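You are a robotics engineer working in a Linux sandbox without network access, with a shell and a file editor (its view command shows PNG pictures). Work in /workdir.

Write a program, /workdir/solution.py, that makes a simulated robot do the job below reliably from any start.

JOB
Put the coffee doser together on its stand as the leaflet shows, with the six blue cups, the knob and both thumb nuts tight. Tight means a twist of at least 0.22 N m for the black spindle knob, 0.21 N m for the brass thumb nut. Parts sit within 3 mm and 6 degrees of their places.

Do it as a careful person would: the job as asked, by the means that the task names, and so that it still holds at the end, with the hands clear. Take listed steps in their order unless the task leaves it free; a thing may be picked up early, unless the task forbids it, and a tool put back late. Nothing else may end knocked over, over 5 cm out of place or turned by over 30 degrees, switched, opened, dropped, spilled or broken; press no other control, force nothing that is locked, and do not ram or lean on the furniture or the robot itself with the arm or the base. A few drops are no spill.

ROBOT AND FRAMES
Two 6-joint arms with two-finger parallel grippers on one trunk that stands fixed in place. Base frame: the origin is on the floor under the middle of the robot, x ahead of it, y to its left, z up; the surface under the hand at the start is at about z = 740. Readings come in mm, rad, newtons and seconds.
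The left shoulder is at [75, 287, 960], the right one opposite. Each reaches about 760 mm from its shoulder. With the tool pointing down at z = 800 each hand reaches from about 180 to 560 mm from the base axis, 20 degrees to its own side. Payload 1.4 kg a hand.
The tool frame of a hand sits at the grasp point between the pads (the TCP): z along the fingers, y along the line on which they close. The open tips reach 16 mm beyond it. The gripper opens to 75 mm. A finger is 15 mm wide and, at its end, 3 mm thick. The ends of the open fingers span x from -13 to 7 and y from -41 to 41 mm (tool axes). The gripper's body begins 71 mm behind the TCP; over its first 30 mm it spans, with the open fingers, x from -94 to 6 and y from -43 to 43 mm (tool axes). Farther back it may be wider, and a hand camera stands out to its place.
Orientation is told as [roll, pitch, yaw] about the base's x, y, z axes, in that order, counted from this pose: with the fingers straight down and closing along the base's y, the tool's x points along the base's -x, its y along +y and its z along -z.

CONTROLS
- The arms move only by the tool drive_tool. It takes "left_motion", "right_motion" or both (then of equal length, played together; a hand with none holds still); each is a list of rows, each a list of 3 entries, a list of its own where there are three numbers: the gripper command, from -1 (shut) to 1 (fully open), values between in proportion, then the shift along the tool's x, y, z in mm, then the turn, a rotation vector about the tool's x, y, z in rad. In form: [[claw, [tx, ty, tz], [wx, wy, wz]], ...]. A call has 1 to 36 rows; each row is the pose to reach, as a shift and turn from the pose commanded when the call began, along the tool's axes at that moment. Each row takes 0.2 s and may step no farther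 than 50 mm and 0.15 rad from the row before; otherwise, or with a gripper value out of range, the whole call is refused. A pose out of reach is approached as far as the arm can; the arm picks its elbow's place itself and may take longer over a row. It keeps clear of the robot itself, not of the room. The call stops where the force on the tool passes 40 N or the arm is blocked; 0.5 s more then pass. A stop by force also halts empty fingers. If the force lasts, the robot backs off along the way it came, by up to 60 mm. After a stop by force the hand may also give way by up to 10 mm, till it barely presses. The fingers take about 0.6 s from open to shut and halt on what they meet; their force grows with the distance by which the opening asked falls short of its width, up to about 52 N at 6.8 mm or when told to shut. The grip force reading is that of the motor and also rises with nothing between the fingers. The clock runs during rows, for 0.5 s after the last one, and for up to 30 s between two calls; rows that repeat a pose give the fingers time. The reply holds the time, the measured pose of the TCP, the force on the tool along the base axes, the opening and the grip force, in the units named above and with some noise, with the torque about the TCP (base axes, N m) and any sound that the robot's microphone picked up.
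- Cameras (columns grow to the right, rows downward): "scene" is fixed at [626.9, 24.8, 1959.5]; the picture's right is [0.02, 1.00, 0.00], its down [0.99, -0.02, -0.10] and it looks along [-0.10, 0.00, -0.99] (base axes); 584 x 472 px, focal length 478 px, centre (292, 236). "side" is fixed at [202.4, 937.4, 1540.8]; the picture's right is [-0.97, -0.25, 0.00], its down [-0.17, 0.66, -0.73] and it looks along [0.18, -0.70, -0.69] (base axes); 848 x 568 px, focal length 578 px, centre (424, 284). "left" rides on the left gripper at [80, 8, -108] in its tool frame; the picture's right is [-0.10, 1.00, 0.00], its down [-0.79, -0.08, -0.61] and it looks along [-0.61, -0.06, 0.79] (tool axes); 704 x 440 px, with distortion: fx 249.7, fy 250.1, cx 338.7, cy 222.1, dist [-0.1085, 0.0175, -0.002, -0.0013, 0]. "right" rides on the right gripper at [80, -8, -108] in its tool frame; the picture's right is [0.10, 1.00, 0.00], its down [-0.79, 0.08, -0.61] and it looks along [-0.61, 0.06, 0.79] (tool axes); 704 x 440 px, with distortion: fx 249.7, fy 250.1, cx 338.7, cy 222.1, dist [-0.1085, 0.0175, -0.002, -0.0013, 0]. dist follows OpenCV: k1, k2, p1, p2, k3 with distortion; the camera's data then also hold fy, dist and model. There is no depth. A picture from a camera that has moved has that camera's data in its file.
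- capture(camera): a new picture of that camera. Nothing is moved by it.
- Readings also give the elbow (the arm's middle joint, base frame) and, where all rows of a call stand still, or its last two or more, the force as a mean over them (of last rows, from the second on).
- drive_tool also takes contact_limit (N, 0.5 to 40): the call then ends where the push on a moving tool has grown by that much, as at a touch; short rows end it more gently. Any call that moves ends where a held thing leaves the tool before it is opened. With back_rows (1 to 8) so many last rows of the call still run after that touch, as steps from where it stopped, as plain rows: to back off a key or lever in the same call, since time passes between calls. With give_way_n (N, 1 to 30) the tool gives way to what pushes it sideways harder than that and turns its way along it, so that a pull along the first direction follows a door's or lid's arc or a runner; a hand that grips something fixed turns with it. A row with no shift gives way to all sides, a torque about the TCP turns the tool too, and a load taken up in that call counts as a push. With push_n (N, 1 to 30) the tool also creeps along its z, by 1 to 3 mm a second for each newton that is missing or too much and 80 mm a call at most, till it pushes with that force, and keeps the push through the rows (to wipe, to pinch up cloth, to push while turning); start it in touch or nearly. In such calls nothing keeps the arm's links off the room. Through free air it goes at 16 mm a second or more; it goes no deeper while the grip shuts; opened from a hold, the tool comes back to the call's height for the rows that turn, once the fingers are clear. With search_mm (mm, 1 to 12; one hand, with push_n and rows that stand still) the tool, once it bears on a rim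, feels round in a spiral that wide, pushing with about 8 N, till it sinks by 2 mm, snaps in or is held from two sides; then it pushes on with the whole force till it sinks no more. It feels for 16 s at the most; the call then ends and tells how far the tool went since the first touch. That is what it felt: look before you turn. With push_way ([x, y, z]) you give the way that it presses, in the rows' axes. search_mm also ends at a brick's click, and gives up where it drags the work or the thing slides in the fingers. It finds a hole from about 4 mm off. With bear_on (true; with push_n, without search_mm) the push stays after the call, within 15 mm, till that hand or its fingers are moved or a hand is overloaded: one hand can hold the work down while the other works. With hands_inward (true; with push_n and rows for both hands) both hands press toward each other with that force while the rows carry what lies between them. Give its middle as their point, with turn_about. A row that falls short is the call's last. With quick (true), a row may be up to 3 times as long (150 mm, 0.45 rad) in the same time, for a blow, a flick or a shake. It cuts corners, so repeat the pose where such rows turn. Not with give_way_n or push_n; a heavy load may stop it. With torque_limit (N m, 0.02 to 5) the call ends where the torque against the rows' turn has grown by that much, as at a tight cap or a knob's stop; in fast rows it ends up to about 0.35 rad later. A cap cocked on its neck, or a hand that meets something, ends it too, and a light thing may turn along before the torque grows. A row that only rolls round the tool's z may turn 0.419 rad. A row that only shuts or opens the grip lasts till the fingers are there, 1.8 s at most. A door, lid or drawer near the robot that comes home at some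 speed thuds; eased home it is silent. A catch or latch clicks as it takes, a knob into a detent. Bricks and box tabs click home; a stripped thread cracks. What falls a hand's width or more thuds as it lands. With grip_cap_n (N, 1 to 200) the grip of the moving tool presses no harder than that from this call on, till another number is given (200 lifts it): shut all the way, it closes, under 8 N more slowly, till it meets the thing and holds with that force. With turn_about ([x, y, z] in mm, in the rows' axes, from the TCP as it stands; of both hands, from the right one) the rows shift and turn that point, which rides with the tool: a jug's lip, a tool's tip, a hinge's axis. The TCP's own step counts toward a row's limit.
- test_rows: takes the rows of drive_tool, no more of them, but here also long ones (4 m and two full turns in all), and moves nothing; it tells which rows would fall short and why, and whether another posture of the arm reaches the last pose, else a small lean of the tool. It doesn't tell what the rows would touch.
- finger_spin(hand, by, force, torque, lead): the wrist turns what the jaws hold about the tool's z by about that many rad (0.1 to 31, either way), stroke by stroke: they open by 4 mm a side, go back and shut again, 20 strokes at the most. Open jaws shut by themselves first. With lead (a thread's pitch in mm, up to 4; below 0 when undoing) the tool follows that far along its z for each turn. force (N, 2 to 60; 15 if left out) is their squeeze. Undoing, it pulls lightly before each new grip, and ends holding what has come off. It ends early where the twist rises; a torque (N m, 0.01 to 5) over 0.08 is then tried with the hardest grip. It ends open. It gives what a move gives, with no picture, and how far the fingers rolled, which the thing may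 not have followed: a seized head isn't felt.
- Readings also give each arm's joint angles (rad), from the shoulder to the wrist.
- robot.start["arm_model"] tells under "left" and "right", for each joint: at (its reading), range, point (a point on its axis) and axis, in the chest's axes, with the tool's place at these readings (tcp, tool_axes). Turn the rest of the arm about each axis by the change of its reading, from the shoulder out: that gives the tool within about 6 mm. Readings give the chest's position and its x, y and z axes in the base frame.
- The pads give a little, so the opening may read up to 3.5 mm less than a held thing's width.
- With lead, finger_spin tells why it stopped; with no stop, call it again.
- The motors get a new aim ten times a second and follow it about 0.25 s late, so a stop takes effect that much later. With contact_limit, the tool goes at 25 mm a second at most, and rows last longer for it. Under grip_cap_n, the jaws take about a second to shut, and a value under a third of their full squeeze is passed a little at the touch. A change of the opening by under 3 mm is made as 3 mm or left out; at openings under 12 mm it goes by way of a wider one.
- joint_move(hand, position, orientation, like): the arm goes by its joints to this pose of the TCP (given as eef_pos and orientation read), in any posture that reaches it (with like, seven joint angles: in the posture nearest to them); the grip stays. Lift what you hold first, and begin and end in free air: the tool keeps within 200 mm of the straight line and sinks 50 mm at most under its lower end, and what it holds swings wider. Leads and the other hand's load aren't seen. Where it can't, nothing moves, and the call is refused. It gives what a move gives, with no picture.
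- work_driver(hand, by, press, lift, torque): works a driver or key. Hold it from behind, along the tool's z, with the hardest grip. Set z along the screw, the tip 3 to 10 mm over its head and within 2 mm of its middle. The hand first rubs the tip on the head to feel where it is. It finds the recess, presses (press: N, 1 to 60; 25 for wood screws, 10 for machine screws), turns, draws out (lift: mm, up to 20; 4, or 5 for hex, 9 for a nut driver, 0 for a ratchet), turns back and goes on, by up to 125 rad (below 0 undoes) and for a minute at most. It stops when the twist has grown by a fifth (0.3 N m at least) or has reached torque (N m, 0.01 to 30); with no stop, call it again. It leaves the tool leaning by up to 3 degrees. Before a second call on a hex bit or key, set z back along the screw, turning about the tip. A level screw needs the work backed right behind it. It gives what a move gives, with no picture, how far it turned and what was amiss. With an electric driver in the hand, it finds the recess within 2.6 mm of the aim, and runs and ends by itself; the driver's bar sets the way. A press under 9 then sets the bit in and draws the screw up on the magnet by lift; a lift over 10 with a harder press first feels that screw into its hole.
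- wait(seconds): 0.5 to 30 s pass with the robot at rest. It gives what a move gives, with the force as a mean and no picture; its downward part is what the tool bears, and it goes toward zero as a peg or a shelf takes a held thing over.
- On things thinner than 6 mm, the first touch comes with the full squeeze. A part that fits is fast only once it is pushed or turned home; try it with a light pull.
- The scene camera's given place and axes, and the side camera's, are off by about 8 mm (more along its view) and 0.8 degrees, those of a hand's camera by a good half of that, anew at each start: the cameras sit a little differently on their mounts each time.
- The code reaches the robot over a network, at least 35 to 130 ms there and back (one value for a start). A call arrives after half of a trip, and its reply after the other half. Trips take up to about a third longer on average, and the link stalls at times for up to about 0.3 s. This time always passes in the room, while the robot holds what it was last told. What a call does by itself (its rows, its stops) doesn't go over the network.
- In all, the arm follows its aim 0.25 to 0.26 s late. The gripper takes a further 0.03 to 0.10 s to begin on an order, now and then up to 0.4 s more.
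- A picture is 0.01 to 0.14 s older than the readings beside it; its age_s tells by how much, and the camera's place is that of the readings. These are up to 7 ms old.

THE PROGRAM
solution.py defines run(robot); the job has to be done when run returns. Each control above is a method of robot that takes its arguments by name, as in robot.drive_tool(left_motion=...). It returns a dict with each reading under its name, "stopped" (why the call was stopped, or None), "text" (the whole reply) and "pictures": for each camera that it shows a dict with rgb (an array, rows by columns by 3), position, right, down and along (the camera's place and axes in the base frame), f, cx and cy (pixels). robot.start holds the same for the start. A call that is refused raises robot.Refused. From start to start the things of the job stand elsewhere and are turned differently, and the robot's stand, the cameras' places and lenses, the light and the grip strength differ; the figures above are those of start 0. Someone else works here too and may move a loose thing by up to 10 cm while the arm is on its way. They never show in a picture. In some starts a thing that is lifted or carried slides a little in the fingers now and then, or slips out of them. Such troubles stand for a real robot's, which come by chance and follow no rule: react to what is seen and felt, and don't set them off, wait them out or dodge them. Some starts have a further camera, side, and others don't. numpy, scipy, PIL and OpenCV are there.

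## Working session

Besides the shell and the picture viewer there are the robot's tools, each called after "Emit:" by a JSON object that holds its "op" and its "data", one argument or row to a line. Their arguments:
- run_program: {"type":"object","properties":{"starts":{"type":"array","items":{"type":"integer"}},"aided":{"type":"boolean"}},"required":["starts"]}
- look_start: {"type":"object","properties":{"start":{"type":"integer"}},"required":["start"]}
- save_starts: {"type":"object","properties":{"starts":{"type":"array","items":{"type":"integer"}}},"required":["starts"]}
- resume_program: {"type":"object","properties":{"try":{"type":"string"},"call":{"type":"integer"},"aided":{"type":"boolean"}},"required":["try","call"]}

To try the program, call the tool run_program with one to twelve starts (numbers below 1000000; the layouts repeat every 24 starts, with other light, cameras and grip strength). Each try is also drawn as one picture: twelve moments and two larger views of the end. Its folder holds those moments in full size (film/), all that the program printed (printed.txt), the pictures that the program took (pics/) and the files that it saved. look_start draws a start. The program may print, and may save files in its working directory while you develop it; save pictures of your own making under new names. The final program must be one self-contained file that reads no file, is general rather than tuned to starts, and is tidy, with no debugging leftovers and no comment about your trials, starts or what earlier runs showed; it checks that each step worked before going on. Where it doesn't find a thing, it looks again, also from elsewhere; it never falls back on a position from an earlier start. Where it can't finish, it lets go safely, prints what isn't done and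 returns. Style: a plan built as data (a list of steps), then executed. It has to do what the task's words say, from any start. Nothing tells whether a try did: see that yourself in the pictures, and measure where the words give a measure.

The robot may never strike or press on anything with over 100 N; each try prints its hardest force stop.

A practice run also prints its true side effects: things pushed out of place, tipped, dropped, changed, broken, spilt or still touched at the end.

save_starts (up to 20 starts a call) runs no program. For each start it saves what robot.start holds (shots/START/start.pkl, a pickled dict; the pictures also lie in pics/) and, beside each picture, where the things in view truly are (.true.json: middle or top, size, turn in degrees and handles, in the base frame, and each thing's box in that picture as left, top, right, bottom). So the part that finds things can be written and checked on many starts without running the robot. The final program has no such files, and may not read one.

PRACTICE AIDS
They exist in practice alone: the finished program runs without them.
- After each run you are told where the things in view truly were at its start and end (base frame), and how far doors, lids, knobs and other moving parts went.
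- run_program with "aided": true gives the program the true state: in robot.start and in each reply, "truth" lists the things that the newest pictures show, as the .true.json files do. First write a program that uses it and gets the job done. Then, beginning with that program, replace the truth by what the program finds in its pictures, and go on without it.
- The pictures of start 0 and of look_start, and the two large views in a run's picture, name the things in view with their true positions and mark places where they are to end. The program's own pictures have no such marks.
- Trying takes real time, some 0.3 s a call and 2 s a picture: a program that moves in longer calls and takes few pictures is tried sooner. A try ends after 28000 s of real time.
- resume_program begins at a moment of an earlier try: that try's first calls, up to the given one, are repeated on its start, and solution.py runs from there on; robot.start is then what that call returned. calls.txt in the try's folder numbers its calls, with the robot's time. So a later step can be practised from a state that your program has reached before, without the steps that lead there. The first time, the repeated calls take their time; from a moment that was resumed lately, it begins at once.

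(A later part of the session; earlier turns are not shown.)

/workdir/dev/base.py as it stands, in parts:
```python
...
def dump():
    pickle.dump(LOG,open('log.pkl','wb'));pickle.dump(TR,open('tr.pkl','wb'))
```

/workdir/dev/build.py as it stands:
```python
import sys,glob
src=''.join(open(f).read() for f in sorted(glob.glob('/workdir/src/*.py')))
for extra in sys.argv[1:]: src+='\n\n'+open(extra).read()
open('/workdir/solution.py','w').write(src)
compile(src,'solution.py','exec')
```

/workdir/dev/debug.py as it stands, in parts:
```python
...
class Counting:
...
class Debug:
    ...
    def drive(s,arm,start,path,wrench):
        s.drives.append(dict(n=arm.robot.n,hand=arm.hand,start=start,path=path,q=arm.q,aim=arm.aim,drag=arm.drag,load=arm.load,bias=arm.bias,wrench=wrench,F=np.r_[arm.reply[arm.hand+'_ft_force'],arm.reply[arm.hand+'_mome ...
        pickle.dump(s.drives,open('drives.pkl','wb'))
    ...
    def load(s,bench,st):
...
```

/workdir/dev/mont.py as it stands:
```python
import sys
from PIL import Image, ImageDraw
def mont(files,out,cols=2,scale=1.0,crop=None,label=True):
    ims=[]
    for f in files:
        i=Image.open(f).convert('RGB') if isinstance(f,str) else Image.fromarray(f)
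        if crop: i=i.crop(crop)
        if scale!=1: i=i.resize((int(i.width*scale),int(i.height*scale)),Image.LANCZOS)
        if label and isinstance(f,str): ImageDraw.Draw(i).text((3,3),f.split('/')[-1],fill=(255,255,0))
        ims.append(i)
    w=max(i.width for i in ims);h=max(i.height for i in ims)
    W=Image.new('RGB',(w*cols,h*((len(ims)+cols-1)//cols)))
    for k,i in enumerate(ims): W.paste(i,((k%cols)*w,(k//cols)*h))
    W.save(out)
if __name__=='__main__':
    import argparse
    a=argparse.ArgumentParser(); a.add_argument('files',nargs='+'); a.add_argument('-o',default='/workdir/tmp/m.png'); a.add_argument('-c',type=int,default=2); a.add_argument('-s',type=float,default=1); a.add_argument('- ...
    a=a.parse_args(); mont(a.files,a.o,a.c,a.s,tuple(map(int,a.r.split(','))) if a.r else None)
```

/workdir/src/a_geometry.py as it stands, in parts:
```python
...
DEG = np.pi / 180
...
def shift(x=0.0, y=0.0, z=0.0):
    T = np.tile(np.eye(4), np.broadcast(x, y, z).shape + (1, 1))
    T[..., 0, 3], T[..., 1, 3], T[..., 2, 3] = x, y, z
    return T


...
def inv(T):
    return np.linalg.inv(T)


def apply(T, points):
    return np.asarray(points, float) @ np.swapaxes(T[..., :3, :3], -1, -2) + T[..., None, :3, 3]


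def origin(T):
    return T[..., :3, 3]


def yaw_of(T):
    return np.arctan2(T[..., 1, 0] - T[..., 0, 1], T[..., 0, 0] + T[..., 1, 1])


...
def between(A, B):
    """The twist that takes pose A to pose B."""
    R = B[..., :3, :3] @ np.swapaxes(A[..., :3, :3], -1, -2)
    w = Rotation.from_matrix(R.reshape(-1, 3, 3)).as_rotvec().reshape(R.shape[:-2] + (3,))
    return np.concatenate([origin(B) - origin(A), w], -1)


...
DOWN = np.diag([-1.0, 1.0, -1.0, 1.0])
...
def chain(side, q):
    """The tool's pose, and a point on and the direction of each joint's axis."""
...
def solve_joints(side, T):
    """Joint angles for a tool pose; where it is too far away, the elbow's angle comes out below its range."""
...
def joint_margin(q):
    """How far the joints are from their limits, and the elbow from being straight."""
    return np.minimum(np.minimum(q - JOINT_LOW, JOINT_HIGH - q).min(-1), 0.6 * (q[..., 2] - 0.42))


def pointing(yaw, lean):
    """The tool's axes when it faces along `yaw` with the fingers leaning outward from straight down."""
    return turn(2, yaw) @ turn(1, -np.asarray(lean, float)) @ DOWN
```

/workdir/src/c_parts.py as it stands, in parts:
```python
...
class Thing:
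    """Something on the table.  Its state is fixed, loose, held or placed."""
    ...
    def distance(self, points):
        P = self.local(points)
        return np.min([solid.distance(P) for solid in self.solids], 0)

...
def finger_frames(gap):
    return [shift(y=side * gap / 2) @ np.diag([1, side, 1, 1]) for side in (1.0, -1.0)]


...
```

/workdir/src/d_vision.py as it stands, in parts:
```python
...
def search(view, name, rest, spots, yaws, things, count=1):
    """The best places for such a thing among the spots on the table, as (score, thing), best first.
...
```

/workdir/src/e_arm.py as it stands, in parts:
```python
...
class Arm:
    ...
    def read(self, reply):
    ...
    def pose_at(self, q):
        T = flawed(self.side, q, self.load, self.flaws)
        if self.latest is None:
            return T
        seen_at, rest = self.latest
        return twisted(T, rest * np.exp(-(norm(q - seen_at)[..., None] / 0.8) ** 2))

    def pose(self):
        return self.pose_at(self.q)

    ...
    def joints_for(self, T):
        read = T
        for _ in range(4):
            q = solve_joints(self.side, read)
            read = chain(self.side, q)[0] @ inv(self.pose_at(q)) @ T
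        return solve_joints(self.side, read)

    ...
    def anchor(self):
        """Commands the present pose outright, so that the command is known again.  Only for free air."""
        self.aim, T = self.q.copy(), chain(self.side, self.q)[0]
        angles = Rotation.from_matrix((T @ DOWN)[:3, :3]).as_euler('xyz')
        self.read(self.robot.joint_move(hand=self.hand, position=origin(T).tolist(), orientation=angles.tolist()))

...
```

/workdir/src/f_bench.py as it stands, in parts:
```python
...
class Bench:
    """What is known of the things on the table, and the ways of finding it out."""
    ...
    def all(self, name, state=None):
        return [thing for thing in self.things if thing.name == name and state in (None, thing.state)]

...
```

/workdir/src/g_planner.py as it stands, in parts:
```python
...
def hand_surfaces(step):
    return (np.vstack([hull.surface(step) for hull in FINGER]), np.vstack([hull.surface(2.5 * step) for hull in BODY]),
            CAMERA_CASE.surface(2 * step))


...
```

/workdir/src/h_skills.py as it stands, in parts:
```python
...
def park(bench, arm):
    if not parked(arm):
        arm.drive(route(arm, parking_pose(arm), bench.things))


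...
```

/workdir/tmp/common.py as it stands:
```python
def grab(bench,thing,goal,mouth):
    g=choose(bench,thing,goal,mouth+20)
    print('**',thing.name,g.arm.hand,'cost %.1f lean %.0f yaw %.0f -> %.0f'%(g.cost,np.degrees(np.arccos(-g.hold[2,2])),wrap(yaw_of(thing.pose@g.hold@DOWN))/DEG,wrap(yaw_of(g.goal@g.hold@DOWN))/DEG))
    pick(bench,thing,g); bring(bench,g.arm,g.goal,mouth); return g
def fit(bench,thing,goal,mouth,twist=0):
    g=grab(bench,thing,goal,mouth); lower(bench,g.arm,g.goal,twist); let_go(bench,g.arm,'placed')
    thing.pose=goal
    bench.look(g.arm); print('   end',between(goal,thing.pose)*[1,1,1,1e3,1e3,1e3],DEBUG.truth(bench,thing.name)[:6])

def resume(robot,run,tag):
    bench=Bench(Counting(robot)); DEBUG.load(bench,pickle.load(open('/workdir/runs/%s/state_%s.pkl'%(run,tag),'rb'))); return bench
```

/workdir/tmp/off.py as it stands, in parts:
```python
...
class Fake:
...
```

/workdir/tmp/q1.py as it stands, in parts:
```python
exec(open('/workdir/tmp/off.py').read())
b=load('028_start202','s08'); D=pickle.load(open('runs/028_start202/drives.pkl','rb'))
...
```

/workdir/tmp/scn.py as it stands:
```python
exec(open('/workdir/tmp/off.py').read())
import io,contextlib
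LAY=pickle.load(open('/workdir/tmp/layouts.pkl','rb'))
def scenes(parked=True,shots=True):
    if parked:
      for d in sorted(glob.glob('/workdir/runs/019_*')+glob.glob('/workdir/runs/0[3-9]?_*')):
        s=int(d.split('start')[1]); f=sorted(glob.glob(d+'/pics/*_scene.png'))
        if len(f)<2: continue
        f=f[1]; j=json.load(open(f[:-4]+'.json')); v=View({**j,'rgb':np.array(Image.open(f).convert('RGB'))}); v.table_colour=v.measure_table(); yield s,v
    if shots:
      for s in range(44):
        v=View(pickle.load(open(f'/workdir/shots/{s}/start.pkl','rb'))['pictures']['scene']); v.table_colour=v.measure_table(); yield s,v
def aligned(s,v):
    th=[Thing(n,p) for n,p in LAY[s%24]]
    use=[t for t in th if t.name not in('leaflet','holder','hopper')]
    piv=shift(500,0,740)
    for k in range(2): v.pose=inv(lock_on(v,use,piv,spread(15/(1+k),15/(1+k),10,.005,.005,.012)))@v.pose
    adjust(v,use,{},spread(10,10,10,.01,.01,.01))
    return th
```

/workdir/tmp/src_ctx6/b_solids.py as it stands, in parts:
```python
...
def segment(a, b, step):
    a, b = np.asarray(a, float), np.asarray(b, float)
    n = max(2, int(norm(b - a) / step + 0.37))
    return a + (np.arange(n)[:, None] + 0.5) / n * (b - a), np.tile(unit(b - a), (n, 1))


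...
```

```bash
cd /workdir; cut -c1-900 runs/029_start202/printed.txt; python3 - <<'E'
import glob,json
for f in sorted(glob.glob('/workdir/runs/028_start202/pics/*.true.json'))[:0]: print(f)
import pickle
L=pickle.load(open('/workdir/runs/028_start202/looks.pkl','rb'))
last=None
for l in L:
    h=[(t['centre'],t['yaw'],t['tilt']) for t in (l['truth'] or []) if t['name']=='clear hopper']
    if h and h!=last: print(l['n'],h); last=h
E
```

```text
0 [ 485.2 -102.2  881.1] [([529.0, -178.0, 746.0], 0), ([458.0, -334.0, 782.0], 0), ([672.0, -411.0, 755.0], 0)]
2 [ 477.5 -165.8  885.7] [([529.0, -178.0, 746.0], 0), ([458.0, -334.0, 782.0], 0), ([672.0, -411.0, 755.0], 0)]
4 [ 456.2 -236.3  887.2] [([529.0, -178.0, 746.0], 0), ([458.0, -334.0, 782.0], 0), ([672.0, -411.0, 755.0], 0)]
6 [ 423.3 -304.3  886.1] [([529.0, -178.0, 746.0], 0), ([458.0, -334.0, 782.0], 0), ([672.0, -411.0, 755.0], 0)]
8 [ 374. -358.  879.] [([529.0, -178.0, 746.0], 0), ([458.0, -334.0, 782.0], 0), ([672.0, -411.0, 755.0], 0)]
10 [ 327.2 -391.1  871.8] [([529.0, -178.0, 746.0], 0), ([458.0, -334.0, 782.0], 0), ([672.0, -411.0, 755.0], 0)]
12 [ 290.7 -409.6  862.9] [([529.0, -178.0, 746.0], 0), ([458.0, -334.0, 782.0], 0), ([672.0, -411.0, 755.0], 0)]
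14 [ 283.8 -410.9  841.6] [([529.0, -178.0, 746.0], 0), ([458.0, -334.0, 782.0], 0), ([672.0, -411.0, 755.0], 0)]
16 [ 282.7 -411.5  831.1] [([529.0, -178.0, 746.0], 0), ([458.0, -334.0, 782.0], 0), ([672.0, -411.0, 755.0], 0)]
18 [ 282.7 -411.5  828. ] [([529.0, -178.0, 746.0], 0), ([458.0, -334.0, 782.0], 0), ([672.0, -411.0, 755.0], 0)]
{'stopped': None, 'text': "right hand would fall short: row 10, 11, 12, 13, 14, 15 (row 10: the arm would meet the robot's body; short by 9.0 mm and 0.0 rad; no clear posture reaches the last pose from here)", 'right hand would fall short': "row 10, 11, 12, 13, 14, 15 (row 10: the arm would meet the robot's body; short by 9.0 mm and 0.0 rad; no clear posture reaches the last pose from here)", 'truth': [{'name': 'white wear plate', 'centre': [518.0, 5.0, 796.0], 'size': [156.0, 156.0, 22.0], 'yaw': -90.0, 'tilt': 0, 'foot_top_z': [785.0, 807.0]}, {'name': 'cup rotor', 'centre': [518.0, 5.0, 813.0], 'size': [148.0, 148.0, 36.0], 'yaw': -90.0, 'tilt': 0, 'foot_top_z': [795.0, 831.0]}, {'name': 'blue dosing cup', 'centre': [544.0, -40.0, 817.0], 'size': [33.0, 33.0, 44.0], 'yaw': -91.0, 'tilt': 0, 'foot_top_z': [795.0, 839.0]}, {'name': 'blue dosing cup', 'centre': [492.0, -40.0, 817.0], 'si
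8 [([458.0, -334.0, 782.0], 95.0, 0)]
229 [([449.0, -306.0, 769.0], 90.0, 67)]
```

```bash
cd /workdir; cat > tmp/t1.py <<'E'
exec(open('/workdir/tmp/common.py').read())
def run(robot):
    bench=resume(robot,'028_start202','s08'); arm=bench.arms[1]
    D=[d for d in pickle.load(open('/workdir/runs/028_start202/drives.pkl','rb')) if d['n']==228][0]
    arm.opening=56.8
    H=float(open('/workdir/tmp/H.txt').read())
    path=arm.joints_for(shift(z=H*np.minimum(np.arange(1,21)/4,1))@arm.pose_at(D['path']))
    arm.drive(path)
    r=robot.capture(camera='scene'); robot.capture(camera='right')
    print(H,origin(arm.pose()),[(t['centre'],t['tilt']) for t in r['truth'] if 'clear' in t['name']])
E
echo 0 > tmp/H.txt; python3 dev/build.py dev/debug.py tmp/t1.py
```

```text
(no output)
```

Emit:
{"op": "resume_program", "data": {
  "try": "028_start202",
  "call": 227,
  "aided": true
}}

```text
start 202: the program crashed; ended at 452 s after 0 calls; force stops 0; side effects: none; picture: runs/030_start202/film.png
truly, at the start (base frame, mm): white wear plate middle [578.0, 257.0, 751.0], turned -77.0 degrees; cup rotor middle [373.0, 220.0, 758.0], turned -78.0 degrees; blue dosing cup middle [465.0, -458.0, 762.0], turned -150.0 degrees; blue dosing cup middle [366.0, -211.0, 762.0], turned -1.0 degrees; blue dosing cup middle [387.0, -25.0, 762.0], turned 138.0 degrees; blue dosing cup middle [297.0, -418.0, 762.0], turned -18.0 degrees; blue dosing cup middle [374.0, -422.0, 762.0], turned -27.0 degrees; blue dosing cup middle [292.0, -84.0, 762.0], turned -16.0 degrees; gold top disc middle [515.0, 399.0, 752.0], turned -87.0 degrees; black spacer middle [331.0, -28.0, 762.0], turned -19.0 degrees; black spacer middle [380.0, -87.0, 762.0], turned -112.0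 degrees; hopper bridge middle [529.0, -178.0, 746.0], turned -6.0 degrees; clear hopper middle [458.0, -334.0, 782.0], turned 95.0 degrees; hopper lid middle [672.0, -411.0, 755.0], turned 162.0 degrees; black spindle knob middle [392.0, 65.0, 751.0], turned 32.0 degrees; brass thumb nut middle [324.0, 81.0, 747.0], turned 110.0 degrees
truly, at the end (base frame, mm): white wear plate middle [518.0, 5.0, 796.0], turned -90.0 degrees; cup rotor middle [518.0, 5.0, 813.0], turned -90.0 degrees; blue dosing cup middle [544.0, -40.0, 817.0], turned -91.0 degrees; blue dosing cup middle [492.0, -40.0, 817.0], turned 9.0 degrees; blue dosing cup middle [543.0, 50.0, 817.0], turned 127.0 degrees; blue dosing cup middle [297.0, -418.0, 762.0], turned -18.0 degrees; blue dosing cup middle [491.0, 50.0, 817.0], turned 23.0 degrees; blue dosing cup middle [570.0, 5.0, 817.0], turned 36.0 degrees; gold top disc middle [515.0, 399.0, 752.0], turned -87.0 degrees; black spacer middle [331.0, -28.0, 762.0], turned -19.0 degrees; black spacer middle [380.0, -87.0, 762.0], turned -112.0 degrees; hopper bridge middle [529.0, -178.0, 746.0], turned -6.0 degrees; clear hopper middle [458.0, -334.0, 782.0], turned 95.0 degrees; hopper lid middle [672.0, -411.0, 755.0], turned 162.0 degrees; black spindle knob middle [392.0, 65.0, 751.0], turned 32.0 degrees; brass thumb nut middle [324.0, 81.0, 747.0], turned 110.0 degrees
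Traceback (most recent call last):
  File "solution.py", line 1954, in run
    path=arm.joints_for(shift(z=H*np.minimum(np.arange(1,21)/4,1))@arm.pose_at(D['path']))
                        ~~~~~~~~~~~~~~~~~~~~~~~~~~~~~~~~~~~~~~~~~~^~~~~~~~~~~~~~~~~~~~~~~
ValueError: operands could not be broadcast together with remapped shapes [original->remapped]: (20,4,4)->(20,newaxis,newaxis) (19,4,4)->(19,newaxis,newaxis)  and requested shape (4,4)
```

```bash
cd /workdir; sed -i 's/np.arange(1,21)/np.arange(1,20)/' tmp/t1.py; python3 dev/build.py dev/debug.py tmp/t1.py
```

```text
(no output)
```

Emit:
{"op": "resume_program", "data": {
  "try": "028_start202",
  "call": 227,
  "aided": true
}}

```text
start 202: the program ran to its end; ended at 457 s after 3 calls; force stops 0; side effects: none; picture: runs/031_start202/film.png
truly, at the start (base frame, mm): white wear plate middle [578.0, 257.0, 751.0], turned -77.0 degrees; cup rotor middle [373.0, 220.0, 758.0], turned -78.0 degrees; blue dosing cup middle [465.0, -458.0, 762.0], turned -150.0 degrees; blue dosing cup middle [366.0, -211.0, 762.0], turned -1.0 degrees; blue dosing cup middle [387.0, -25.0, 762.0], turned 138.0 degrees; blue dosing cup middle [297.0, -418.0, 762.0], turned -18.0 degrees; blue dosing cup middle [374.0, -422.0, 762.0], turned -27.0 degrees; blue dosing cup middle [292.0, -84.0, 762.0], turned -16.0 degrees; gold top disc middle [515.0, 399.0, 752.0], turned -87.0 degrees; black spacer middle [331.0, -28.0, 762.0], turned -19.0 degrees; black spacer middle [380.0, -87.0, 762.0], turned -112.0 degrees; hopper bridge middle [529.0, -178.0, 746.0], turned -6.0 degrees; clear hopper middle [458.0, -334.0, 782.0], turned 95.0 degrees; hopper lid middle [672.0, -411.0, 755.0], turned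 162.0 degrees; black spindle knob middle [392.0, 65.0, 751.0], turned 32.0 degrees; brass thumb nut middle [324.0, 81.0, 747.0], turned 110.0 degrees
truly, at the end (base frame, mm): white wear plate middle [518.0, 5.0, 796.0], turned -90.0 degrees; cup rotor middle [518.0, 5.0, 813.0], turned -90.0 degrees; blue dosing cup middle [544.0, -40.0, 817.0], turned -91.0 degrees; blue dosing cup middle [492.0, -40.0, 817.0], turned 9.0 degrees; blue dosing cup middle [543.0, 50.0, 817.0], turned 127.0 degrees; blue dosing cup middle [297.0, -418.0, 762.0], turned -18.0 degrees; blue dosing cup middle [491.0, 50.0, 817.0], turned 23.0 degrees; blue dosing cup middle [570.0, 5.0, 817.0], turned 36.0 degrees; gold top disc middle [515.0, 399.0, 752.0], turned -87.0 degrees; black spacer middle [331.0, -28.0, 762.0], turned -19.0 degrees; black spacer middle [380.0, -87.0, 762.0], turned -112.0 degrees; hopper bridge middle [529.0, -178.0, 746.0], turned -6.0 degrees; clear hopper middle [449.0, -306.0, 769.0], turned 90.0 degrees; hopper lid middle [672.0, -411.0, 755.0], turned 162.0 degrees; black spindle knob middle [392.0, 65.0, 751.0], turned 32.0 degrees; brass thumb nut middle [324.0, 81.0, 747.0], turned 110.0 degrees
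0.0 [ 283.1 -411.8  829.5] [([449.0, -306.0, 769.0], 67)]
```

```bash
cd /workdir; echo 35 > tmp/H.txt
```

```text
(no output)
```

Emit:
{"op": "resume_program", "data": {
  "try": "028_start202",
  "call": 227,
  "aided": true
}}

```text
start 202: the program ran to its end; ended at 457 s after 3 calls; force stops 0; side effects: none; picture: runs/032_start202/film.png
truly, at the start (base frame, mm): white wear plate middle [578.0, 257.0, 751.0], turned -77.0 degrees; cup rotor middle [373.0, 220.0, 758.0], turned -78.0 degrees; blue dosing cup middle [465.0, -458.0, 762.0], turned -150.0 degrees; blue dosing cup middle [366.0, -211.0, 762.0], turned -1.0 degrees; blue dosing cup middle [387.0, -25.0, 762.0], turned 138.0 degrees; blue dosing cup middle [297.0, -418.0, 762.0], turned -18.0 degrees; blue dosing cup middle [374.0, -422.0, 762.0], turned -27.0 degrees; blue dosing cup middle [292.0, -84.0, 762.0], turned -16.0 degrees; gold top disc middle [515.0, 399.0, 752.0], turned -87.0 degrees; black spacer middle [331.0, -28.0, 762.0], turned -19.0 degrees; black spacer middle [380.0, -87.0, 762.0], turned -112.0 degrees; hopper bridge middle [529.0, -178.0, 746.0], turned -6.0 degrees; clear hopper middle [458.0, -334.0, 782.0], turned 95.0 degrees; hopper lid middle [672.0, -411.0, 755.0], turned 162.0 degrees; black spindle knob middle [392.0, 65.0, 751.0], turned 32.0 degrees; brass thumb nut middle [324.0, 81.0, 747.0], turned 110.0 degrees
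truly, at the end (base frame, mm): white wear plate middle [518.0, 5.0, 796.0], turned -90.0 degrees; cup rotor middle [518.0, 5.0, 813.0], turned -90.0 degrees; blue dosing cup middle [544.0, -40.0, 817.0], turned -91.0 degrees; blue dosing cup middle [492.0, -40.0, 817.0], turned 9.0 degrees; blue dosing cup middle [543.0, 50.0, 817.0], turned 127.0 degrees; blue dosing cup middle [297.0, -418.0, 762.0], turned -18.0 degrees; blue dosing cup middle [491.0, 50.0, 817.0], turned 23.0 degrees; blue dosing cup middle [570.0, 5.0, 817.0], turned 36.0 degrees; gold top disc middle [515.0, 399.0, 752.0], turned -87.0 degrees; black spacer middle [331.0, -28.0, 762.0], turned -19.0 degrees; black spacer middle [380.0, -87.0, 762.0], turned -112.0 degrees; hopper bridge middle [529.0, -178.0, 746.0], turned -6.0 degrees; clear hopper middle [458.0, -334.0, 782.0], turned 95.0 degrees; hopper lid middle [672.0, -411.0, 755.0], turned 162.0 degrees; black spindle knob middle [392.0, 65.0, 751.0], turned 32.0 degrees; brass thumb nut middle [324.0, 81.0, 747.0], turned 110.0 degrees
35.0 [ 283.1 -412.1  864.1] [([458.0, -334.0, 782.0], 0)]
```

```bash
cd /workdir; ls runs/031_start202/film; cat runs/031_start202/calls.txt | tail -4
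```

```text
00_451s.png
01_451s.png
02_452s.png
03_452s.png
04_452s.png
05_452s.png
06_457s.png
07_457s.png
08_457s.png
09_457s.png
10_457s.png
11_457s.png
227 451.8 s capture
228 456.6 s drive_tool
229 456.6 s capture
230 456.9 s capture
```

View /workdir/runs/031_start202/film.png

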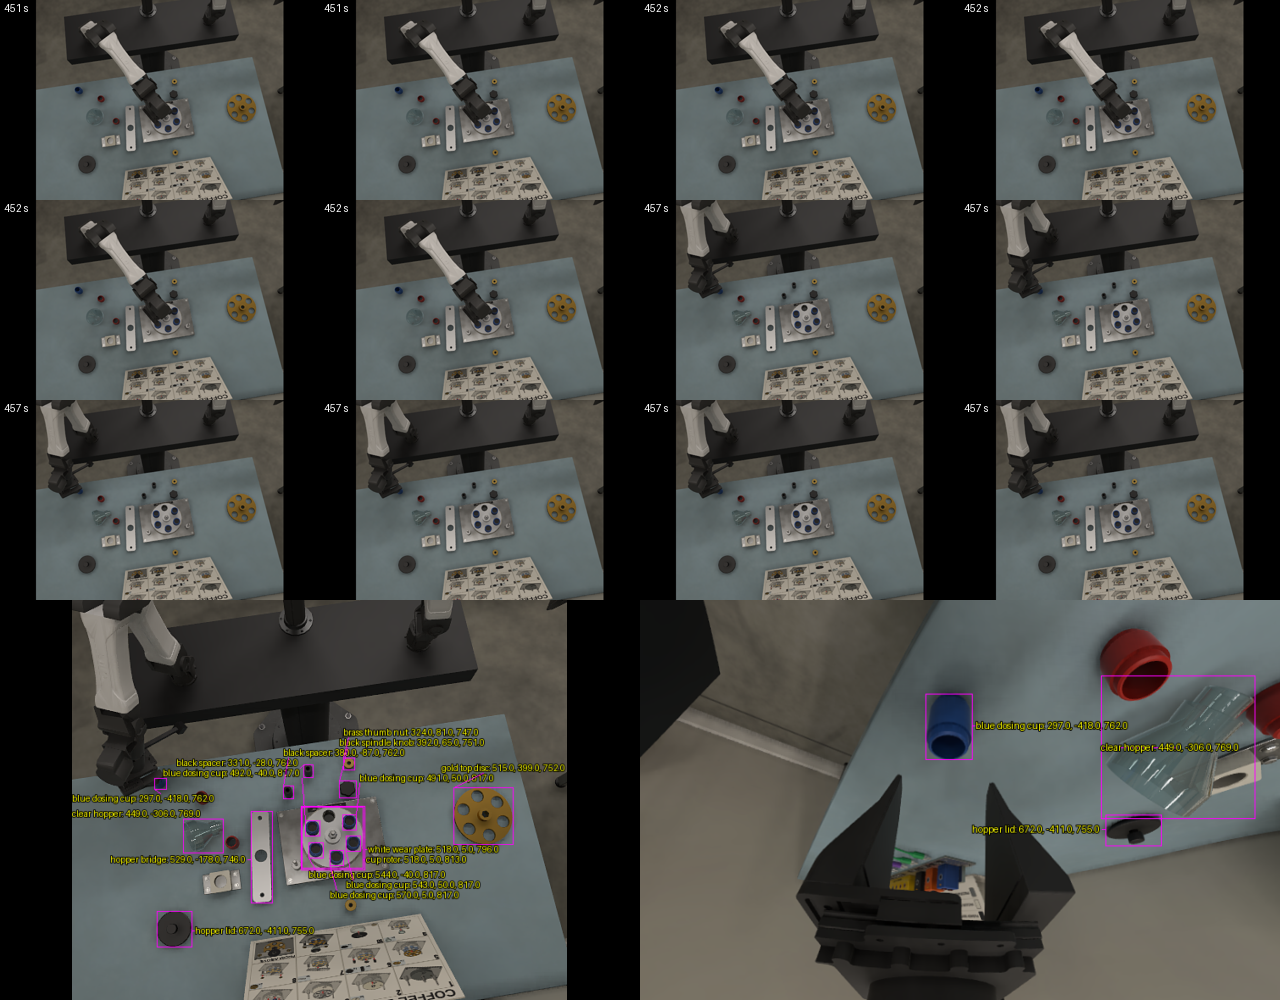

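```bash
cd /workdir; echo 12 > tmp/H.txt
```

```text
(no output)
```

Emit:
{"op": "resume_program", "data": {
  "try": "028_start202",
  "call": 227,
  "aided": true
}}

```text
start 202: the program ran to its end; ended at 457 s after 3 calls; force stops 0; side effects: none; picture: runs/033_start202/film.png
truly, at the start (base frame, mm): white wear plate middle [578.0, 257.0, 751.0], turned -77.0 degrees; cup rotor middle [373.0, 220.0, 758.0], turned -78.0 degrees; blue dosing cup middle [465.0, -458.0, 762.0], turned -150.0 degrees; blue dosing cup middle [366.0, -211.0, 762.0], turned -1.0 degrees; blue dosing cup middle [387.0, -25.0, 762.0], turned 138.0 degrees; blue dosing cup middle [297.0, -418.0, 762.0], turned -18.0 degrees; blue dosing cup middle [374.0, -422.0, 762.0], turned -27.0 degrees; blue dosing cup middle [292.0, -84.0, 762.0], turned -16.0 degrees; gold top disc middle [515.0, 399.0, 752.0], turned -87.0 degrees; black spacer middle [331.0, -28.0, 762.0], turned -19.0 degrees; black spacer middle [380.0, -87.0, 762.0], turned -112.0 degrees; hopper bridge middle [529.0, -178.0, 746.0], turned -6.0 degrees; clear hopper middle [458.0, -334.0, 782.0], turned 95.0 degrees; hopper lid middle [672.0, -411.0, 755.0], turned 162.0 degrees; black spindle knob middle [392.0, 65.0, 751.0], turned 32.0 degrees; brass thumb nut middle [324.0, 81.0, 747.0], turned 110.0 degrees
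truly, at the end (base frame, mm): white wear plate middle [518.0, 5.0, 796.0], turned -90.0 degrees; cup rotor middle [518.0, 5.0, 813.0], turned -90.0 degrees; blue dosing cup middle [544.0, -40.0, 817.0], turned -91.0 degrees; blue dosing cup middle [492.0, -40.0, 817.0], turned 9.0 degrees; blue dosing cup middle [543.0, 50.0, 817.0], turned 127.0 degrees; blue dosing cup middle [276.0, -346.0, 762.0], turned -9.0 degrees; blue dosing cup middle [491.0, 50.0, 817.0], turned 23.0 degrees; blue dosing cup middle [570.0, 5.0, 817.0], turned 36.0 degrees; gold top disc middle [515.0, 399.0, 752.0], turned -87.0 degrees; black spacer middle [331.0, -28.0, 762.0], turned -19.0 degrees; black spacer middle [380.0, -87.0, 762.0], turned -112.0 degrees; hopper bridge middle [529.0, -178.0, 746.0], turned -6.0 degrees; clear hopper middle [458.0, -334.0, 782.0], turned 95.0 degrees; hopper lid middle [672.0, -411.0, 755.0], turned 162.0 degrees; black spindle knob middle [392.0, 65.0, 751.0], turned 32.0 degrees; brass thumb nut middle [324.0, 81.0, 747.0], turned 110.0 degrees
12.0 [ 283.8 -411.8  841.7] [([458.0, -334.0, 782.0], 0)]
```

```bash
cd /workdir; cat tmp/p7.py; cat tmp/p5.py; cat tmp/short.sh; cat dev/lib.py; nproc
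```

```text
exec(open('/workdir/tmp/scn.py').read())
for s,name,x in ((10,'nut',680),(18,'knob',702),(18,'lid',784)):
    b=Bench(Fake(s)); b.things=[Thing(n,p) for n,p in LAY[s]]
    t=[t for t in b.all(name) if abs(t.pose[0,3]-x)<3][0]; things=[b.one('stand'),b.one('leaflet')]
    t.pose=shift(*origin(t.pose))
    print(s,name,origin(t.pose),'stand',origin(things[0].pose),'leaflet',origin(things[1].pose))
    g=GRIPS[name]; H=holds_of(name); rows=[]
    for a in b.arms:
        T=t.pose@H; q=a.joints_for(T); m=a.margin(q); m2=a.margin(a.joints_for(shift(z=25)@T)); own=hold_costs(a,name)
        for i in zip(*np.nonzero((m>-0.03))):
            gaps=clearance(a,q[i][None],g.width+g.room,things)[0]
            rows.append((min(gaps.min()/100,m[i]),a.hand,LEANS[i[0]]/DEG,i[1],wrap(YAWS[i[2]])/DEG,m[i],m2[i],own[i],gaps,q[i]))
    rows.sort(key=lambda r:-r[0])
    for r in rows[:8]: print('  %s lean %.0f spot %d yaw %.0f margin %.2f %.2f own %.1f'%r[1:8],r[8],r[9])
# dry planning of all layouts
exec(open('/workdir/tmp/scn.py').read())
err=float(sys.argv[1]); which=eval(sys.argv[2])
class V:
    def pixels(s,P): return P
    def colour_score(s,c,P): return 1.0*(P[...,0]>s.edge)*(P[...,1]<600)
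for s in which:
    b=Bench(Fake(s)); b.robot.t=0; b.things=[Thing('platform',np.eye(4))]+[Thing(n,p) for n,p in LAY[s]]
    S=b.one('stand').pose; v=V(); v.edge=S[0,3]-273
    for a in b.arms:
        a.pose_at=(lambda a:lambda q:twisted(chain(a.side,q)[0],np.r_[0,0,0,turn(2,-a.side*0.4)[:3,:3]@[0,err,0]]))(a)
    out=[]
    def stand_back(b): pass
    b.overview=lambda:v; b.gone=lambda v:[]
    def hunt(b,n): raise Trouble('none')
    def pick(b,g):
        g.arm.held=g.thing; out.append('%s:%s%.0f/%.0f%s'%(g.thing.name[:3],g.arm.hand[0],g.cost,np.degrees(np.arccos(-g.hold[2,2])),'~%.0f,%.0f'%(tilt_of(g.goal)/DEG,norm(origin(g.hold)[:2])) if g.thing.name=='bridge' else ''))
    def set_down(b,arm,pl): arm.held.pose=pl; arm.held=None; out[-1]+='>(%.0f,%.0f)'%tuple(origin(pl)[:2])
    t0=time.time()
    for st in PLAN:
        goal=None if st.place is None else S@st.place
        try:
          with contextlib.redirect_stdout(io.StringIO()):
            if st.action is make_room: make_room(b,st); out.append('|')
            elif st.action is put_on:
                g=fetch(b,st.part,goal,st.mouth); g.thing.pose=goal; g.thing.state='placed'; g.arm.held=None; last=g.thing
            else:
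                last.pose=goal; k=best_stroke(b,last,goal); out.append('[%s%.0f/%.0f]'%(k[0].hand[0],(k[2]-k[3])/DEG,np.degrees(np.arccos(-k[1][2,2]))))
        except Trouble as e:
            out.append('!!'+st.part+' '+str(e)[:8]); l=b.all(st.part,'loose')
            last=l[0] if l else Thing(st.part,goal); last.pose=goal; last.state='placed'
    print(s,'%.0fs'%(time.time()-t0),' '.join(out),flush=True)
sed -E ':a; s/ (pla|rot|cup|dis|spa|kno|nut|hop|lid):[lr][0-3]\/[0-9]+( |$)/ /; ta'
import glob,sys,pickle,json,time
sys.path.insert(0,'/workdir/dev')
for _f in sorted(glob.glob('/workdir/src/*.py')): exec(compile(open(_f).read(),_f,'exec'))
from mont import mont
np.set_printoptions(precision=2,suppress=True,linewidth=190)
NAMES={'white wear plate':'plate','cup rotor':'rotor','blue dosing cup':'cup','gold top disc':'disc','black spacer':'spacer','hopper bridge':'bridge','clear hopper':'hopper','hopper lid':'lid','black spindle knob':'knob','brass thumb nut':'nut'}
def truth(s):
    seen={}
    for f in glob.glob(f'/workdir/shots/{s%24}/pics/*.true.json'):
        for t in json.load(open(f))['things']: seen[(t['name'],tuple(t['centre']))]=t
    return [(NAMES[n],np.array(c),t['yaw']) for (n,c),t in seen.items()]
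def draw(view,things,scale=1.5,crop=None,label=False,gamma=0.7):
    im=(255*(view.rgb/255.)**gamma).astype(np.uint8)
    im=cv2.resize(im,None,fx=scale,fy=scale,interpolation=cv2.INTER_CUBIC)
    for t in things:
        P,_=visible_edges(view,t,things)
        if not len(P): continue
        uv=np.round((view.pixels(apply(t.pose,P))+.5)*scale-.5).astype(int)
        col=(255,0,255) if t.state=='held' else (255,255,0)
        for u,v in uv: im[v:v+(2 if scale>=2.5 else 1),u:u+2]=col
        if label: cv2.putText(im,t.name,tuple(int(a) for a in uv.max(0)),0,.4,(255,0,0))
    if crop: im=im[int(crop[1]*scale):int(crop[3]*scale),int(crop[0]*scale):int(crop[2]*scale)]
    return np.ascontiguousarray(im)
2
```

```bash
cd /workdir; cat > tmp/t2.py <<'E'
import re
def run(robot):
    bench=Bench(Counting(robot)); bench.things=[Thing('platform',np.eye(4))]
    for arm in bench.arms: park(bench,arm); arm.anchor()
    rng=np.random.default_rng(0); out=[]
    while len(out)<500:
        arm=bench.arms[rng.integers(2)]
        y=rng.uniform(-560,560); z=rng.uniform(755,1000); lean=rng.uniform(-30,62)*DEG
        az=np.arctan2(y-300*arm.side,170); yaw=az+rng.uniform(-100,100)*DEG
        xs=np.arange(380,90,-8.0)[:36]
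        goals=shift(xs,y,z)@pointing(yaw,lean); q=solve_joints(arm.side,goals); ok=joint_margin(q)>0.02
        if not ok[:6].all(): continue
        n=len(ok) if ok.all() else np.argmin(ok)
        if n<14: continue
        goals=goals[:n]; T=chain(arm.side,arm.aim)[0]; op=float(rng.choice([30,50,75]))
        rows=[[2*op/75-1,t[:3].tolist(),t[3:].tolist()] for t in between(np.eye(4),inv(T)@goals)]
        r=robot.test_rows(**{arm.hand+'_motion':rows})
        out.append(dict(side=arm.side,q=q[:n],goals=goals,text=r['text'],op=op))
    pickle.dump(out,open('tests.pkl','wb'))
E
python3 dev/build.py dev/debug.py tmp/t2.py
```

```text
(no output)
```

Emit:
{"op": "run_program", "data": {
  "starts": [19]
}}

```text
start 19: the program ran to its end; ended at 35 s after 504 calls; force stops 0; side effects: none; picture: runs/034_start19/film.png
truly, at the start (base frame, mm): white wear plate middle [463.0, 387.0, 751.0], turned -75.0 degrees; cup rotor middle [281.0, 308.0, 758.0], turned -89.0 degrees; blue dosing cup middle [387.0, -208.0, 762.0], turned 8.0 degrees; blue dosing cup middle [249.0, -127.0, 762.0], turned -100.0 degrees; blue dosing cup middle [225.0, 71.0, 762.0], turned -163.0 degrees; blue dosing cup middle [226.0, -283.0, 762.0], turned 1.0 degrees; blue dosing cup middle [559.0, -100.0, 762.0], turned 179.0 degrees; blue dosing cup middle [496.0, -298.0, 762.0], turned 171.0 degrees; gold top disc middle [346.0, 494.0, 752.0], turned -85.0 degrees; black spacer middle [277.0, 57.0, 762.0], turned -70.0 degrees; black spacer middle [334.0, -219.0, 762.0], turned -2.0 degrees; hopper bridge middle [402.0, -72.0, 746.0], turned 0.0 degrees; clear hopper middle [528.0, 18.0, 782.0], turned -2.0 degrees; hopper lid middle [318.0, -404.0, 755.0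], turned 47.0 degrees; black spindle knob middle [220.0, 155.0, 751.0], turned -122.0 degrees; brass thumb nut middle [200.0, -96.0, 747.0], turned 91.0 degrees
truly, at the end (base frame, mm): white wear plate middle [463.0, 387.0, 751.0], turned -75.0 degrees; cup rotor middle [281.0, 308.0, 758.0], turned -89.0 degrees; blue dosing cup middle [387.0, -208.0, 762.0], turned 8.0 degrees; blue dosing cup middle [249.0, -127.0, 762.0], turned -100.0 degrees; blue dosing cup middle [225.0, 71.0, 762.0], turned -163.0 degrees; blue dosing cup middle [226.0, -283.0, 762.0], turned 1.0 degrees; blue dosing cup middle [559.0, -100.0, 762.0], turned 179.0 degrees; blue dosing cup middle [496.0, -298.0, 762.0], turned 171.0 degrees; gold top disc middle [346.0, 494.0, 752.0], turned -85.0 degrees; black spacer middle [277.0, 57.0, 762.0], turned -70.0 degrees; black spacer middle [334.0, -219.0, 762.0], turned -2.0 degrees; hopper bridge middle [402.0, -72.0, 746.0], turned 0.0 degrees; clear hopper middle [528.0, 18.0, 782.0], turned -2.0 degrees; hopper lid middle [318.0, -404.0, 755.0], turned 47.0 degrees; black spindle knob middle [220.0, 155.0, 751.0], turned -122.0 degrees; brass thumb nut middle [200.0, -96.0, 747.0], turned 91.0 degrees
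```

```bash
cd /workdir; cat > tmp/q2.py <<'E'
exec(open('/workdir/tmp/off.py').read())
import re,collections
D=pickle.load(open('runs/034_start19/tests.pkl','rb'))
print(collections.Counter(re.sub(r'[\d.,]+ ?','',d['text'])[:140] for d in D).most_common(12))
b=Bench(Fake()); plat=Thing('platform',np.eye(4)); rows=[]
for d in D:
    arm=b.arms[0 if d['side']>0 else 1]
    m=re.search(r'short: row (\d+).*\(row \d+: ([^;]*); short by ([\d.]+) mm and ([\d.]+)',d['text'])
    k=int(m.group(1))-1 if m else None
    if m and 'body' not in m.group(2): continue
    if k is None: T=d['goals'][-1]
    else: T=shift(x=float(m.group(3)))@d['goals'][k]
    q=solve_joints(arm.side,T); _,J,_=chain(arm.side,q)
    fin,body,case=hand_surfaces(4.0)
    parts=dict(f=np.vstack([apply(f,fin) for f in finger_frames(75)]),b=body,c=apply(arm.mount,case))
    g=[plat.distance(apply(T,P)).min() for P in parts.values()]
    L=[plat.distance(segment(J[i],J[i+1],5)[0]).min() for i in (2,3)]+[plat.distance(segment(J[4],apply(T,[(-44,0,-100)])[0],5)[0]).min()]
    rows.append([k is not None,k or 0,d['side'],*origin(T),yaw_of(T@DOWN)/DEG,np.degrees(np.arccos(-T[2,2])),*g,*L,d['op'],float(m.group(4)) if m else 0])
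R=np.array(rows); np.set_printoptions(precision=0,linewidth=200,suppress=True)
H=R[R[:,0]>0]; print(len(R),len(H))
print(H[np.argsort(H[:,8:11].min(1))][::4])
F=R[R[:,0]==0]; print(F[np.argsort(F[:,8:11].min(1))][:10])
E
python3 tmp/q2.py
```

```text
[('every row is in reach', 149), ("left hand would fall short: row (row : the arm would meet the robot's body; short by mm and rad; no clear posture reaches the last pose from", 146), ("right hand would fall short: row (row : the arm would meet the robot's body; short by mm and rad; no clear posture reaches the last pose fro", 138), ('left hand would fall short: row (row : joint at its end (is at the shoulder); short by mm and rad; no clear posture reaches the last pose fr', 18), ('right hand would fall short: row (row : joint at its end (is at the shoulder); short by mm and rad; no clear posture reaches the last pose f', 16), ('left hand would fall short: row (row : joint at its end (is at the shoulder); short by mm and rad; another posture of the arm reaches the la', 13), ('right hand would fall short: row (row : joint at its end (is at the shoulder); short by mm and rad; another posture of the arm reaches the l', 11), ("right hand would fall short: row (row : the arm would meet the robot's body; short by mm and rad; another posture of the arm reaches the las", 5), ('right hand would fall short: row (row : the arm would meet the other arm; short by mm and rad; no clear posture reaches the last pose from h', 2), ("left hand would fall short: row (row : the arm would meet the robot's body; short by mm and rad; another posture of the arm reaches the last", 1), ("left hand would fall short: row (row : the arm can't take that pose from this posture; short by mm and rad; no clear posture reaches the las", 1)]
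439 290
[[  1.  21.   1. ...  60.  75.   0.]
 [  1.  34.   1. ...  81.  30.   0.]
 [  1.  27.  -1. ...  56.  30.   0.]
 ...
 [  1.   0.  -1. ... 439.  50.   2.]
 [  1.   0.  -1. ... 441.  50.   2.]
 [  1.   0.   1. ... 438.  30.   2.]]
[[   0.    0.    1.  100. -134.  880.  -52.   22.  -30.   44.   46.  227.  158.   97.   75.    0.]
 [   0.    0.   -1.  220.   10.  891.  -22.   58.   11.   24.  -29.  192.  124.   88.   50.    0.]
 [   0.    0.   -1.  100. -145.  885.  -25.    3.  -25.   56.   87.  233.  161.   95.   75.    0.]
 [   0.    0.   -1.  100. -444.  878. -112.   39.  -20.   29.    4.  209.  142.   90.   50.    0.]
 [   0.    0.   -1.  100.  -33.  891.  -31.   11.  -20.   59.   78.  242.  170.  105.   75.    0.]
 [   0.    0.   -1.  100.  -19.  892.   33.   10.  -19.   60.   81.  243.  171.  106.   50.    0.]
 [   0.    0.   -1.  100. -527.  822.  -49.   24.   17.   22.  -17.  171.  115.   89.   50.    0.]
 [   0.    0.   -1.  100.  -61.  898.   75.   10.  -12.   67.   87.  248.  177.  112.   50.    0.]
 [   0.    0.   -1.  100.  133.  904.   11.   47.   -5.   48.   11.  229.  157.  111.   75.    0.]
 [   0.    0.    1.  100.  -88.  906.  -12.   21.   -4.   70.   73.  256.  185.  123.   75.    0.]]
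```

```bash
cd /workdir; cat >> tmp/q2.py <<'E'
np.set_printoptions(threshold=10**6)
H=H[H[:,1]>0]; print('k side x y z yaw lean | f b c | fore wrist neck | op'); print(H[np.argsort(H[:,8:11].min(1))][::4,1:-1])
E
python3 tmp/q2.py | tail -75
```

```text
 [   0.    0.   -1.  220.   10.  891.  -22.   58.   11.   24.  -29.  192.  124.   88.   50.    0.]
 [   0.    0.   -1.  100. -145.  885.  -25.    3.  -25.   56.   87.  233.  161.   95.   75.    0.]
 [   0.    0.   -1.  100. -444.  878. -112.   39.  -20.   29.    4.  209.  142.   90.   50.    0.]
 [   0.    0.   -1.  100.  -33.  891.  -31.   11.  -20.   59.   78.  242.  170.  105.   75.    0.]
 [   0.    0.   -1.  100.  -19.  892.   33.   10.  -19.   60.   81.  243.  171.  106.   50.    0.]
 [   0.    0.   -1.  100. -527.  822.  -49.   24.   17.   22.  -17.  171.  115.   89.   50.    0.]
 [   0.    0.   -1.  100.  -61.  898.   75.   10.  -12.   67.   87.  248.  177.  112.   50.    0.]
 [   0.    0.   -1.  100.  133.  904.   11.   47.   -5.   48.   11.  229.  157.  111.   75.    0.]
 [   0.    0.    1.  100.  -88.  906.  -12.   21.   -4.   70.   73.  256.  185.  123.   75.    0.]]
k side x y z yaw lean | f b c | fore wrist neck | op
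[[  21.    1.  219.   55.  807.  -27.   24.   -2.   -2.  -32.  153.   90.   60.   75.]
 [  34.    1.  112. -105.  875.  -32.   49.  -32.   18.  -21.  190.  125.   81.   30.]
 [  27.   -1.  171.    2.  760.    0.    2.    3.    3.  -32.  120.   66.   56.   30.]
 [  29.   -1.  158. -206.  879.   73.   25.  -31.   41.   39.  224.  156.   96.   75.]
 [  21.   -1.  218.   64.  810.  -33.   21.   -3.   -1.  -24.  165.   96.   65.   30.]
 [  17.    1.  254.  346.  844.   20.   36.   27.   29.  -23.  171.  116.   90.   50.]
 [  26.   -1.  180.  123.  865.  -19.   43.  -18.   12.  -19.  193.  123.   74.   75.]
 [  33.    1.  125.  548.  813.  108.   31.   44.   34.  -18.  155.  103.   92.   30.]
 [  22.    1.  214.  338.  786.   42.    4.    3.   10.  -15.  152.   97.   78.   75.]
 [  20.   -1.  225. -302.  768.  -61.    7.    4.   14.  -14.  137.   87.   77.   75.]
 [  24.   -1.  191.   51.  863.  -33.   30.  -14.   21.    9.  207.  136.   80.   75.]
 [  24.   -1.  196. -231.  769.   31.    8.    5.   12.  -13.  147.   98.   84.   75.]
 [  24.   -1.  192. -432.  873.   48.   36.  -12.   26.   82.  216.  144.   88.   30.]
 [  24.   -1.  197. -310.  862.   45.   21.  -11.   26.   29.  211.  142.   88.   30.]
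 [  23.   -1.  204. -155.  808.   22.   13.   -2.    2.   -9.  162.   98.   64.   75.]
 [  27.    1.  171.  192.  767.   -8.   13.    8.   11.   -9.  142.   94.   75.   75.]
 [  23.   -1.  200.   51.  829.  -25.   17.   -8.   -5.    5.  184.  113.   67.   50.]
 [  25.   -1.  185. -255.  876.  -30.   19.   -8.   40.   47.  225.  155.   97.   30.]
 [  27.   -1.  173.  -90.  852.    1.   16.   -7.   18.   30.  204.  132.   72.   30.]
 [  30.    1.  146.  359.  904.   77.    5.   -7.   74.  102.  252.  181.  115.   75.]
 [  21.   -1.  215. -386.  846. -115.    7.   -6.   25.   87.  201.  132.   71.   50.]
 [  15.    1.  270.  335.  834.  -43.   43.   29.   24.   -5.  167.  104.   91.   75.]
 [  29.    1.  154.  393.  906.  -52.    3.   -4.   76.  110.  254.  182.  116.   75.]
 [  22.   -1.  208. -409.  810.  -58.    8.   -4.    8.   28.  173.  112.   77.   75.]
 [  26.   -1.  181. -392.  813.   -6.    7.   -3.   -3.    8.  167.  100.   56.   30.]
 [  19.    1.  235.  373.  856.   11.   33.   24.   26.   -3.  189.  128.   90.   30.]
 [  10.   -1.  307. -247.  790.    5.   25.  103.   92.   -2.  157.  132.  131.   30.]
 [  29.    1.  157.  406.  908.  105.   40.   -2.   58.   33.  242.  171.  119.   30.]
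 [  10.   -1.  303.   -4.  795.   24.   32.   77.   68.   -1.  150.  115.  114.   50.]
 [  11.   -1.  295. -324.  776.   26.   26.   73.   67.   -1.  143.  115.  115.   50.]
 [  23.   -1.  206. -143.  807.   31.    8.   -0.    7.    0.  167.  105.   72.   75.]
 [  10.   -1.  306. -189.  840.  -34.   58.   58.   39.   -0.  150.   86.   84.   75.]
 [   8.   -1.  321.  110.  823.  -18.   46.   87.   64.    0.  166.  107.  106.   50.]
 [  27.   -1.  172. -553.  806.  -95.   29.   62.   49.    0.  152.  104.   96.   30.]
 [  21.    1.  219.  368.  815.  112.   32.    1.   12.   84.  181.  116.   70.   30.]
 [   8.   -1.  324.   65.  867.   -2.   62.   93.   60.    1.  157.   99.   97.   30.]
 [  25.    1.  187.   72.  800.   19.    3.    1.    6.   11.  162.  103.   72.   30.]
 [  23.   -1.  205. -422.  878.  -48.   13.    2.   45.   61.  230.  164.  108.   75.]
 [  24.   -1.  191.  -73.  796.   19.    0.    2.    7.    3.  159.   99.   71.   30.]
 [  23.    1.  202.  -12.  797.  -39.    8.    3.   13.   15.  165.  112.   85.   75.]
 [  22.    1.  211.    1.  800.  -45.    3.    4.   14.   11.  168.  111.   83.   75.]
 [  28.    1.  159.  382.  915.  -53.   19.    4.   80.   91.  265.  194.  131.   75.]
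 [  19.    1.  232.  414.  779.  101.   26.    5.   16.   57.  131.   83.   54.   50.]
 [  20.   -1.  229. -408.  765.   67.   11.    5.   15.   47.  138.   84.   74.   30.]
 [  19.    1.  232.  117.  794.  -78.   23.    6.   17.   39.  149.   97.   71.   30.]
 [  25.   -1.  184. -320.  870.    9.   14.    7.   47.   94.  231.  165.  109.   50.]
 [  20.    1.  226.  240.  791.  -85.   20.    7.   21.   61.  141.   84.   71.   75.]
 [  23.    1.  202.  325.  822.   45.   23.    8.   21.   56.  192.  133.   97.   30.]
 [  26.    1.  180.   -2.  781.   18.   21.    9.   19.   13.  155.  117.   92.   75.]
 [  35.   -1.  105. -400.  920.   -8.    8.   10.   82.  138.  258.  186.  121.   30.]
 [  13.   -1.  279. -396.  768.  -50.   46.   41.   11.   30.   81.   58.   63.   50.]
 [  34.   -1.  117.  234.  922.   88.   48.   14.   66.   28.  223.  174.  129.   75.]
 [  28.    1.  167.  209.  785.    1.   25.   16.   26.   20.  169.  119.   89.   50.]
 [  21.   -1.  217. -433.  883.  -34.   22.   19.   46.   47.  228.  165.  114.   30.]
 [  20.   -1.  228. -241.  848.   31.   10.   22.   31.   38.  209.  149.  108.   30.]
 [  15.    1.  266.  217.  898.  -22.   37.   62.   67.   29.  222.  169.  137.   50.]
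 [  28.    1.  163.  377.  941.  107.   34.   31.   96.   83.  283.  212.  156.   75.]
 [  33.    1.  121.  364.  943.   78.    3.   33.  113.  144.  277.  219.  153.   30.]
 [  20.   -1.  227. -444.  925.  -46.   35.   41.   79.   61.  253.  195.  148.   30.]
 [  22.    1.  209.  238.  921.    6.   27.   44.   81.   74.  262.  196.  143.   30.]
 [  28.    1.  159.  306.  956.  -39.    7.   46.  126.  151.  276.  234.  170.   30.]
 [  20.    1.  228.  290.  904.   12.   10.   52.   82.   93.  262.  199.  149.   30.]
 [  33.   -1.  120. -466.  959.  -96.   42.   54.  107.   77.  239.  219.  169.   75.]
 [  35.    1.  107.   36.  975.   25.   14.   65.  143.  158.  326.  255.  190.   50.]
 [  25.   -1.  183. -188.  976.   66.   53.   68.  114.   68.  202.  218.  177.   50.]]
```

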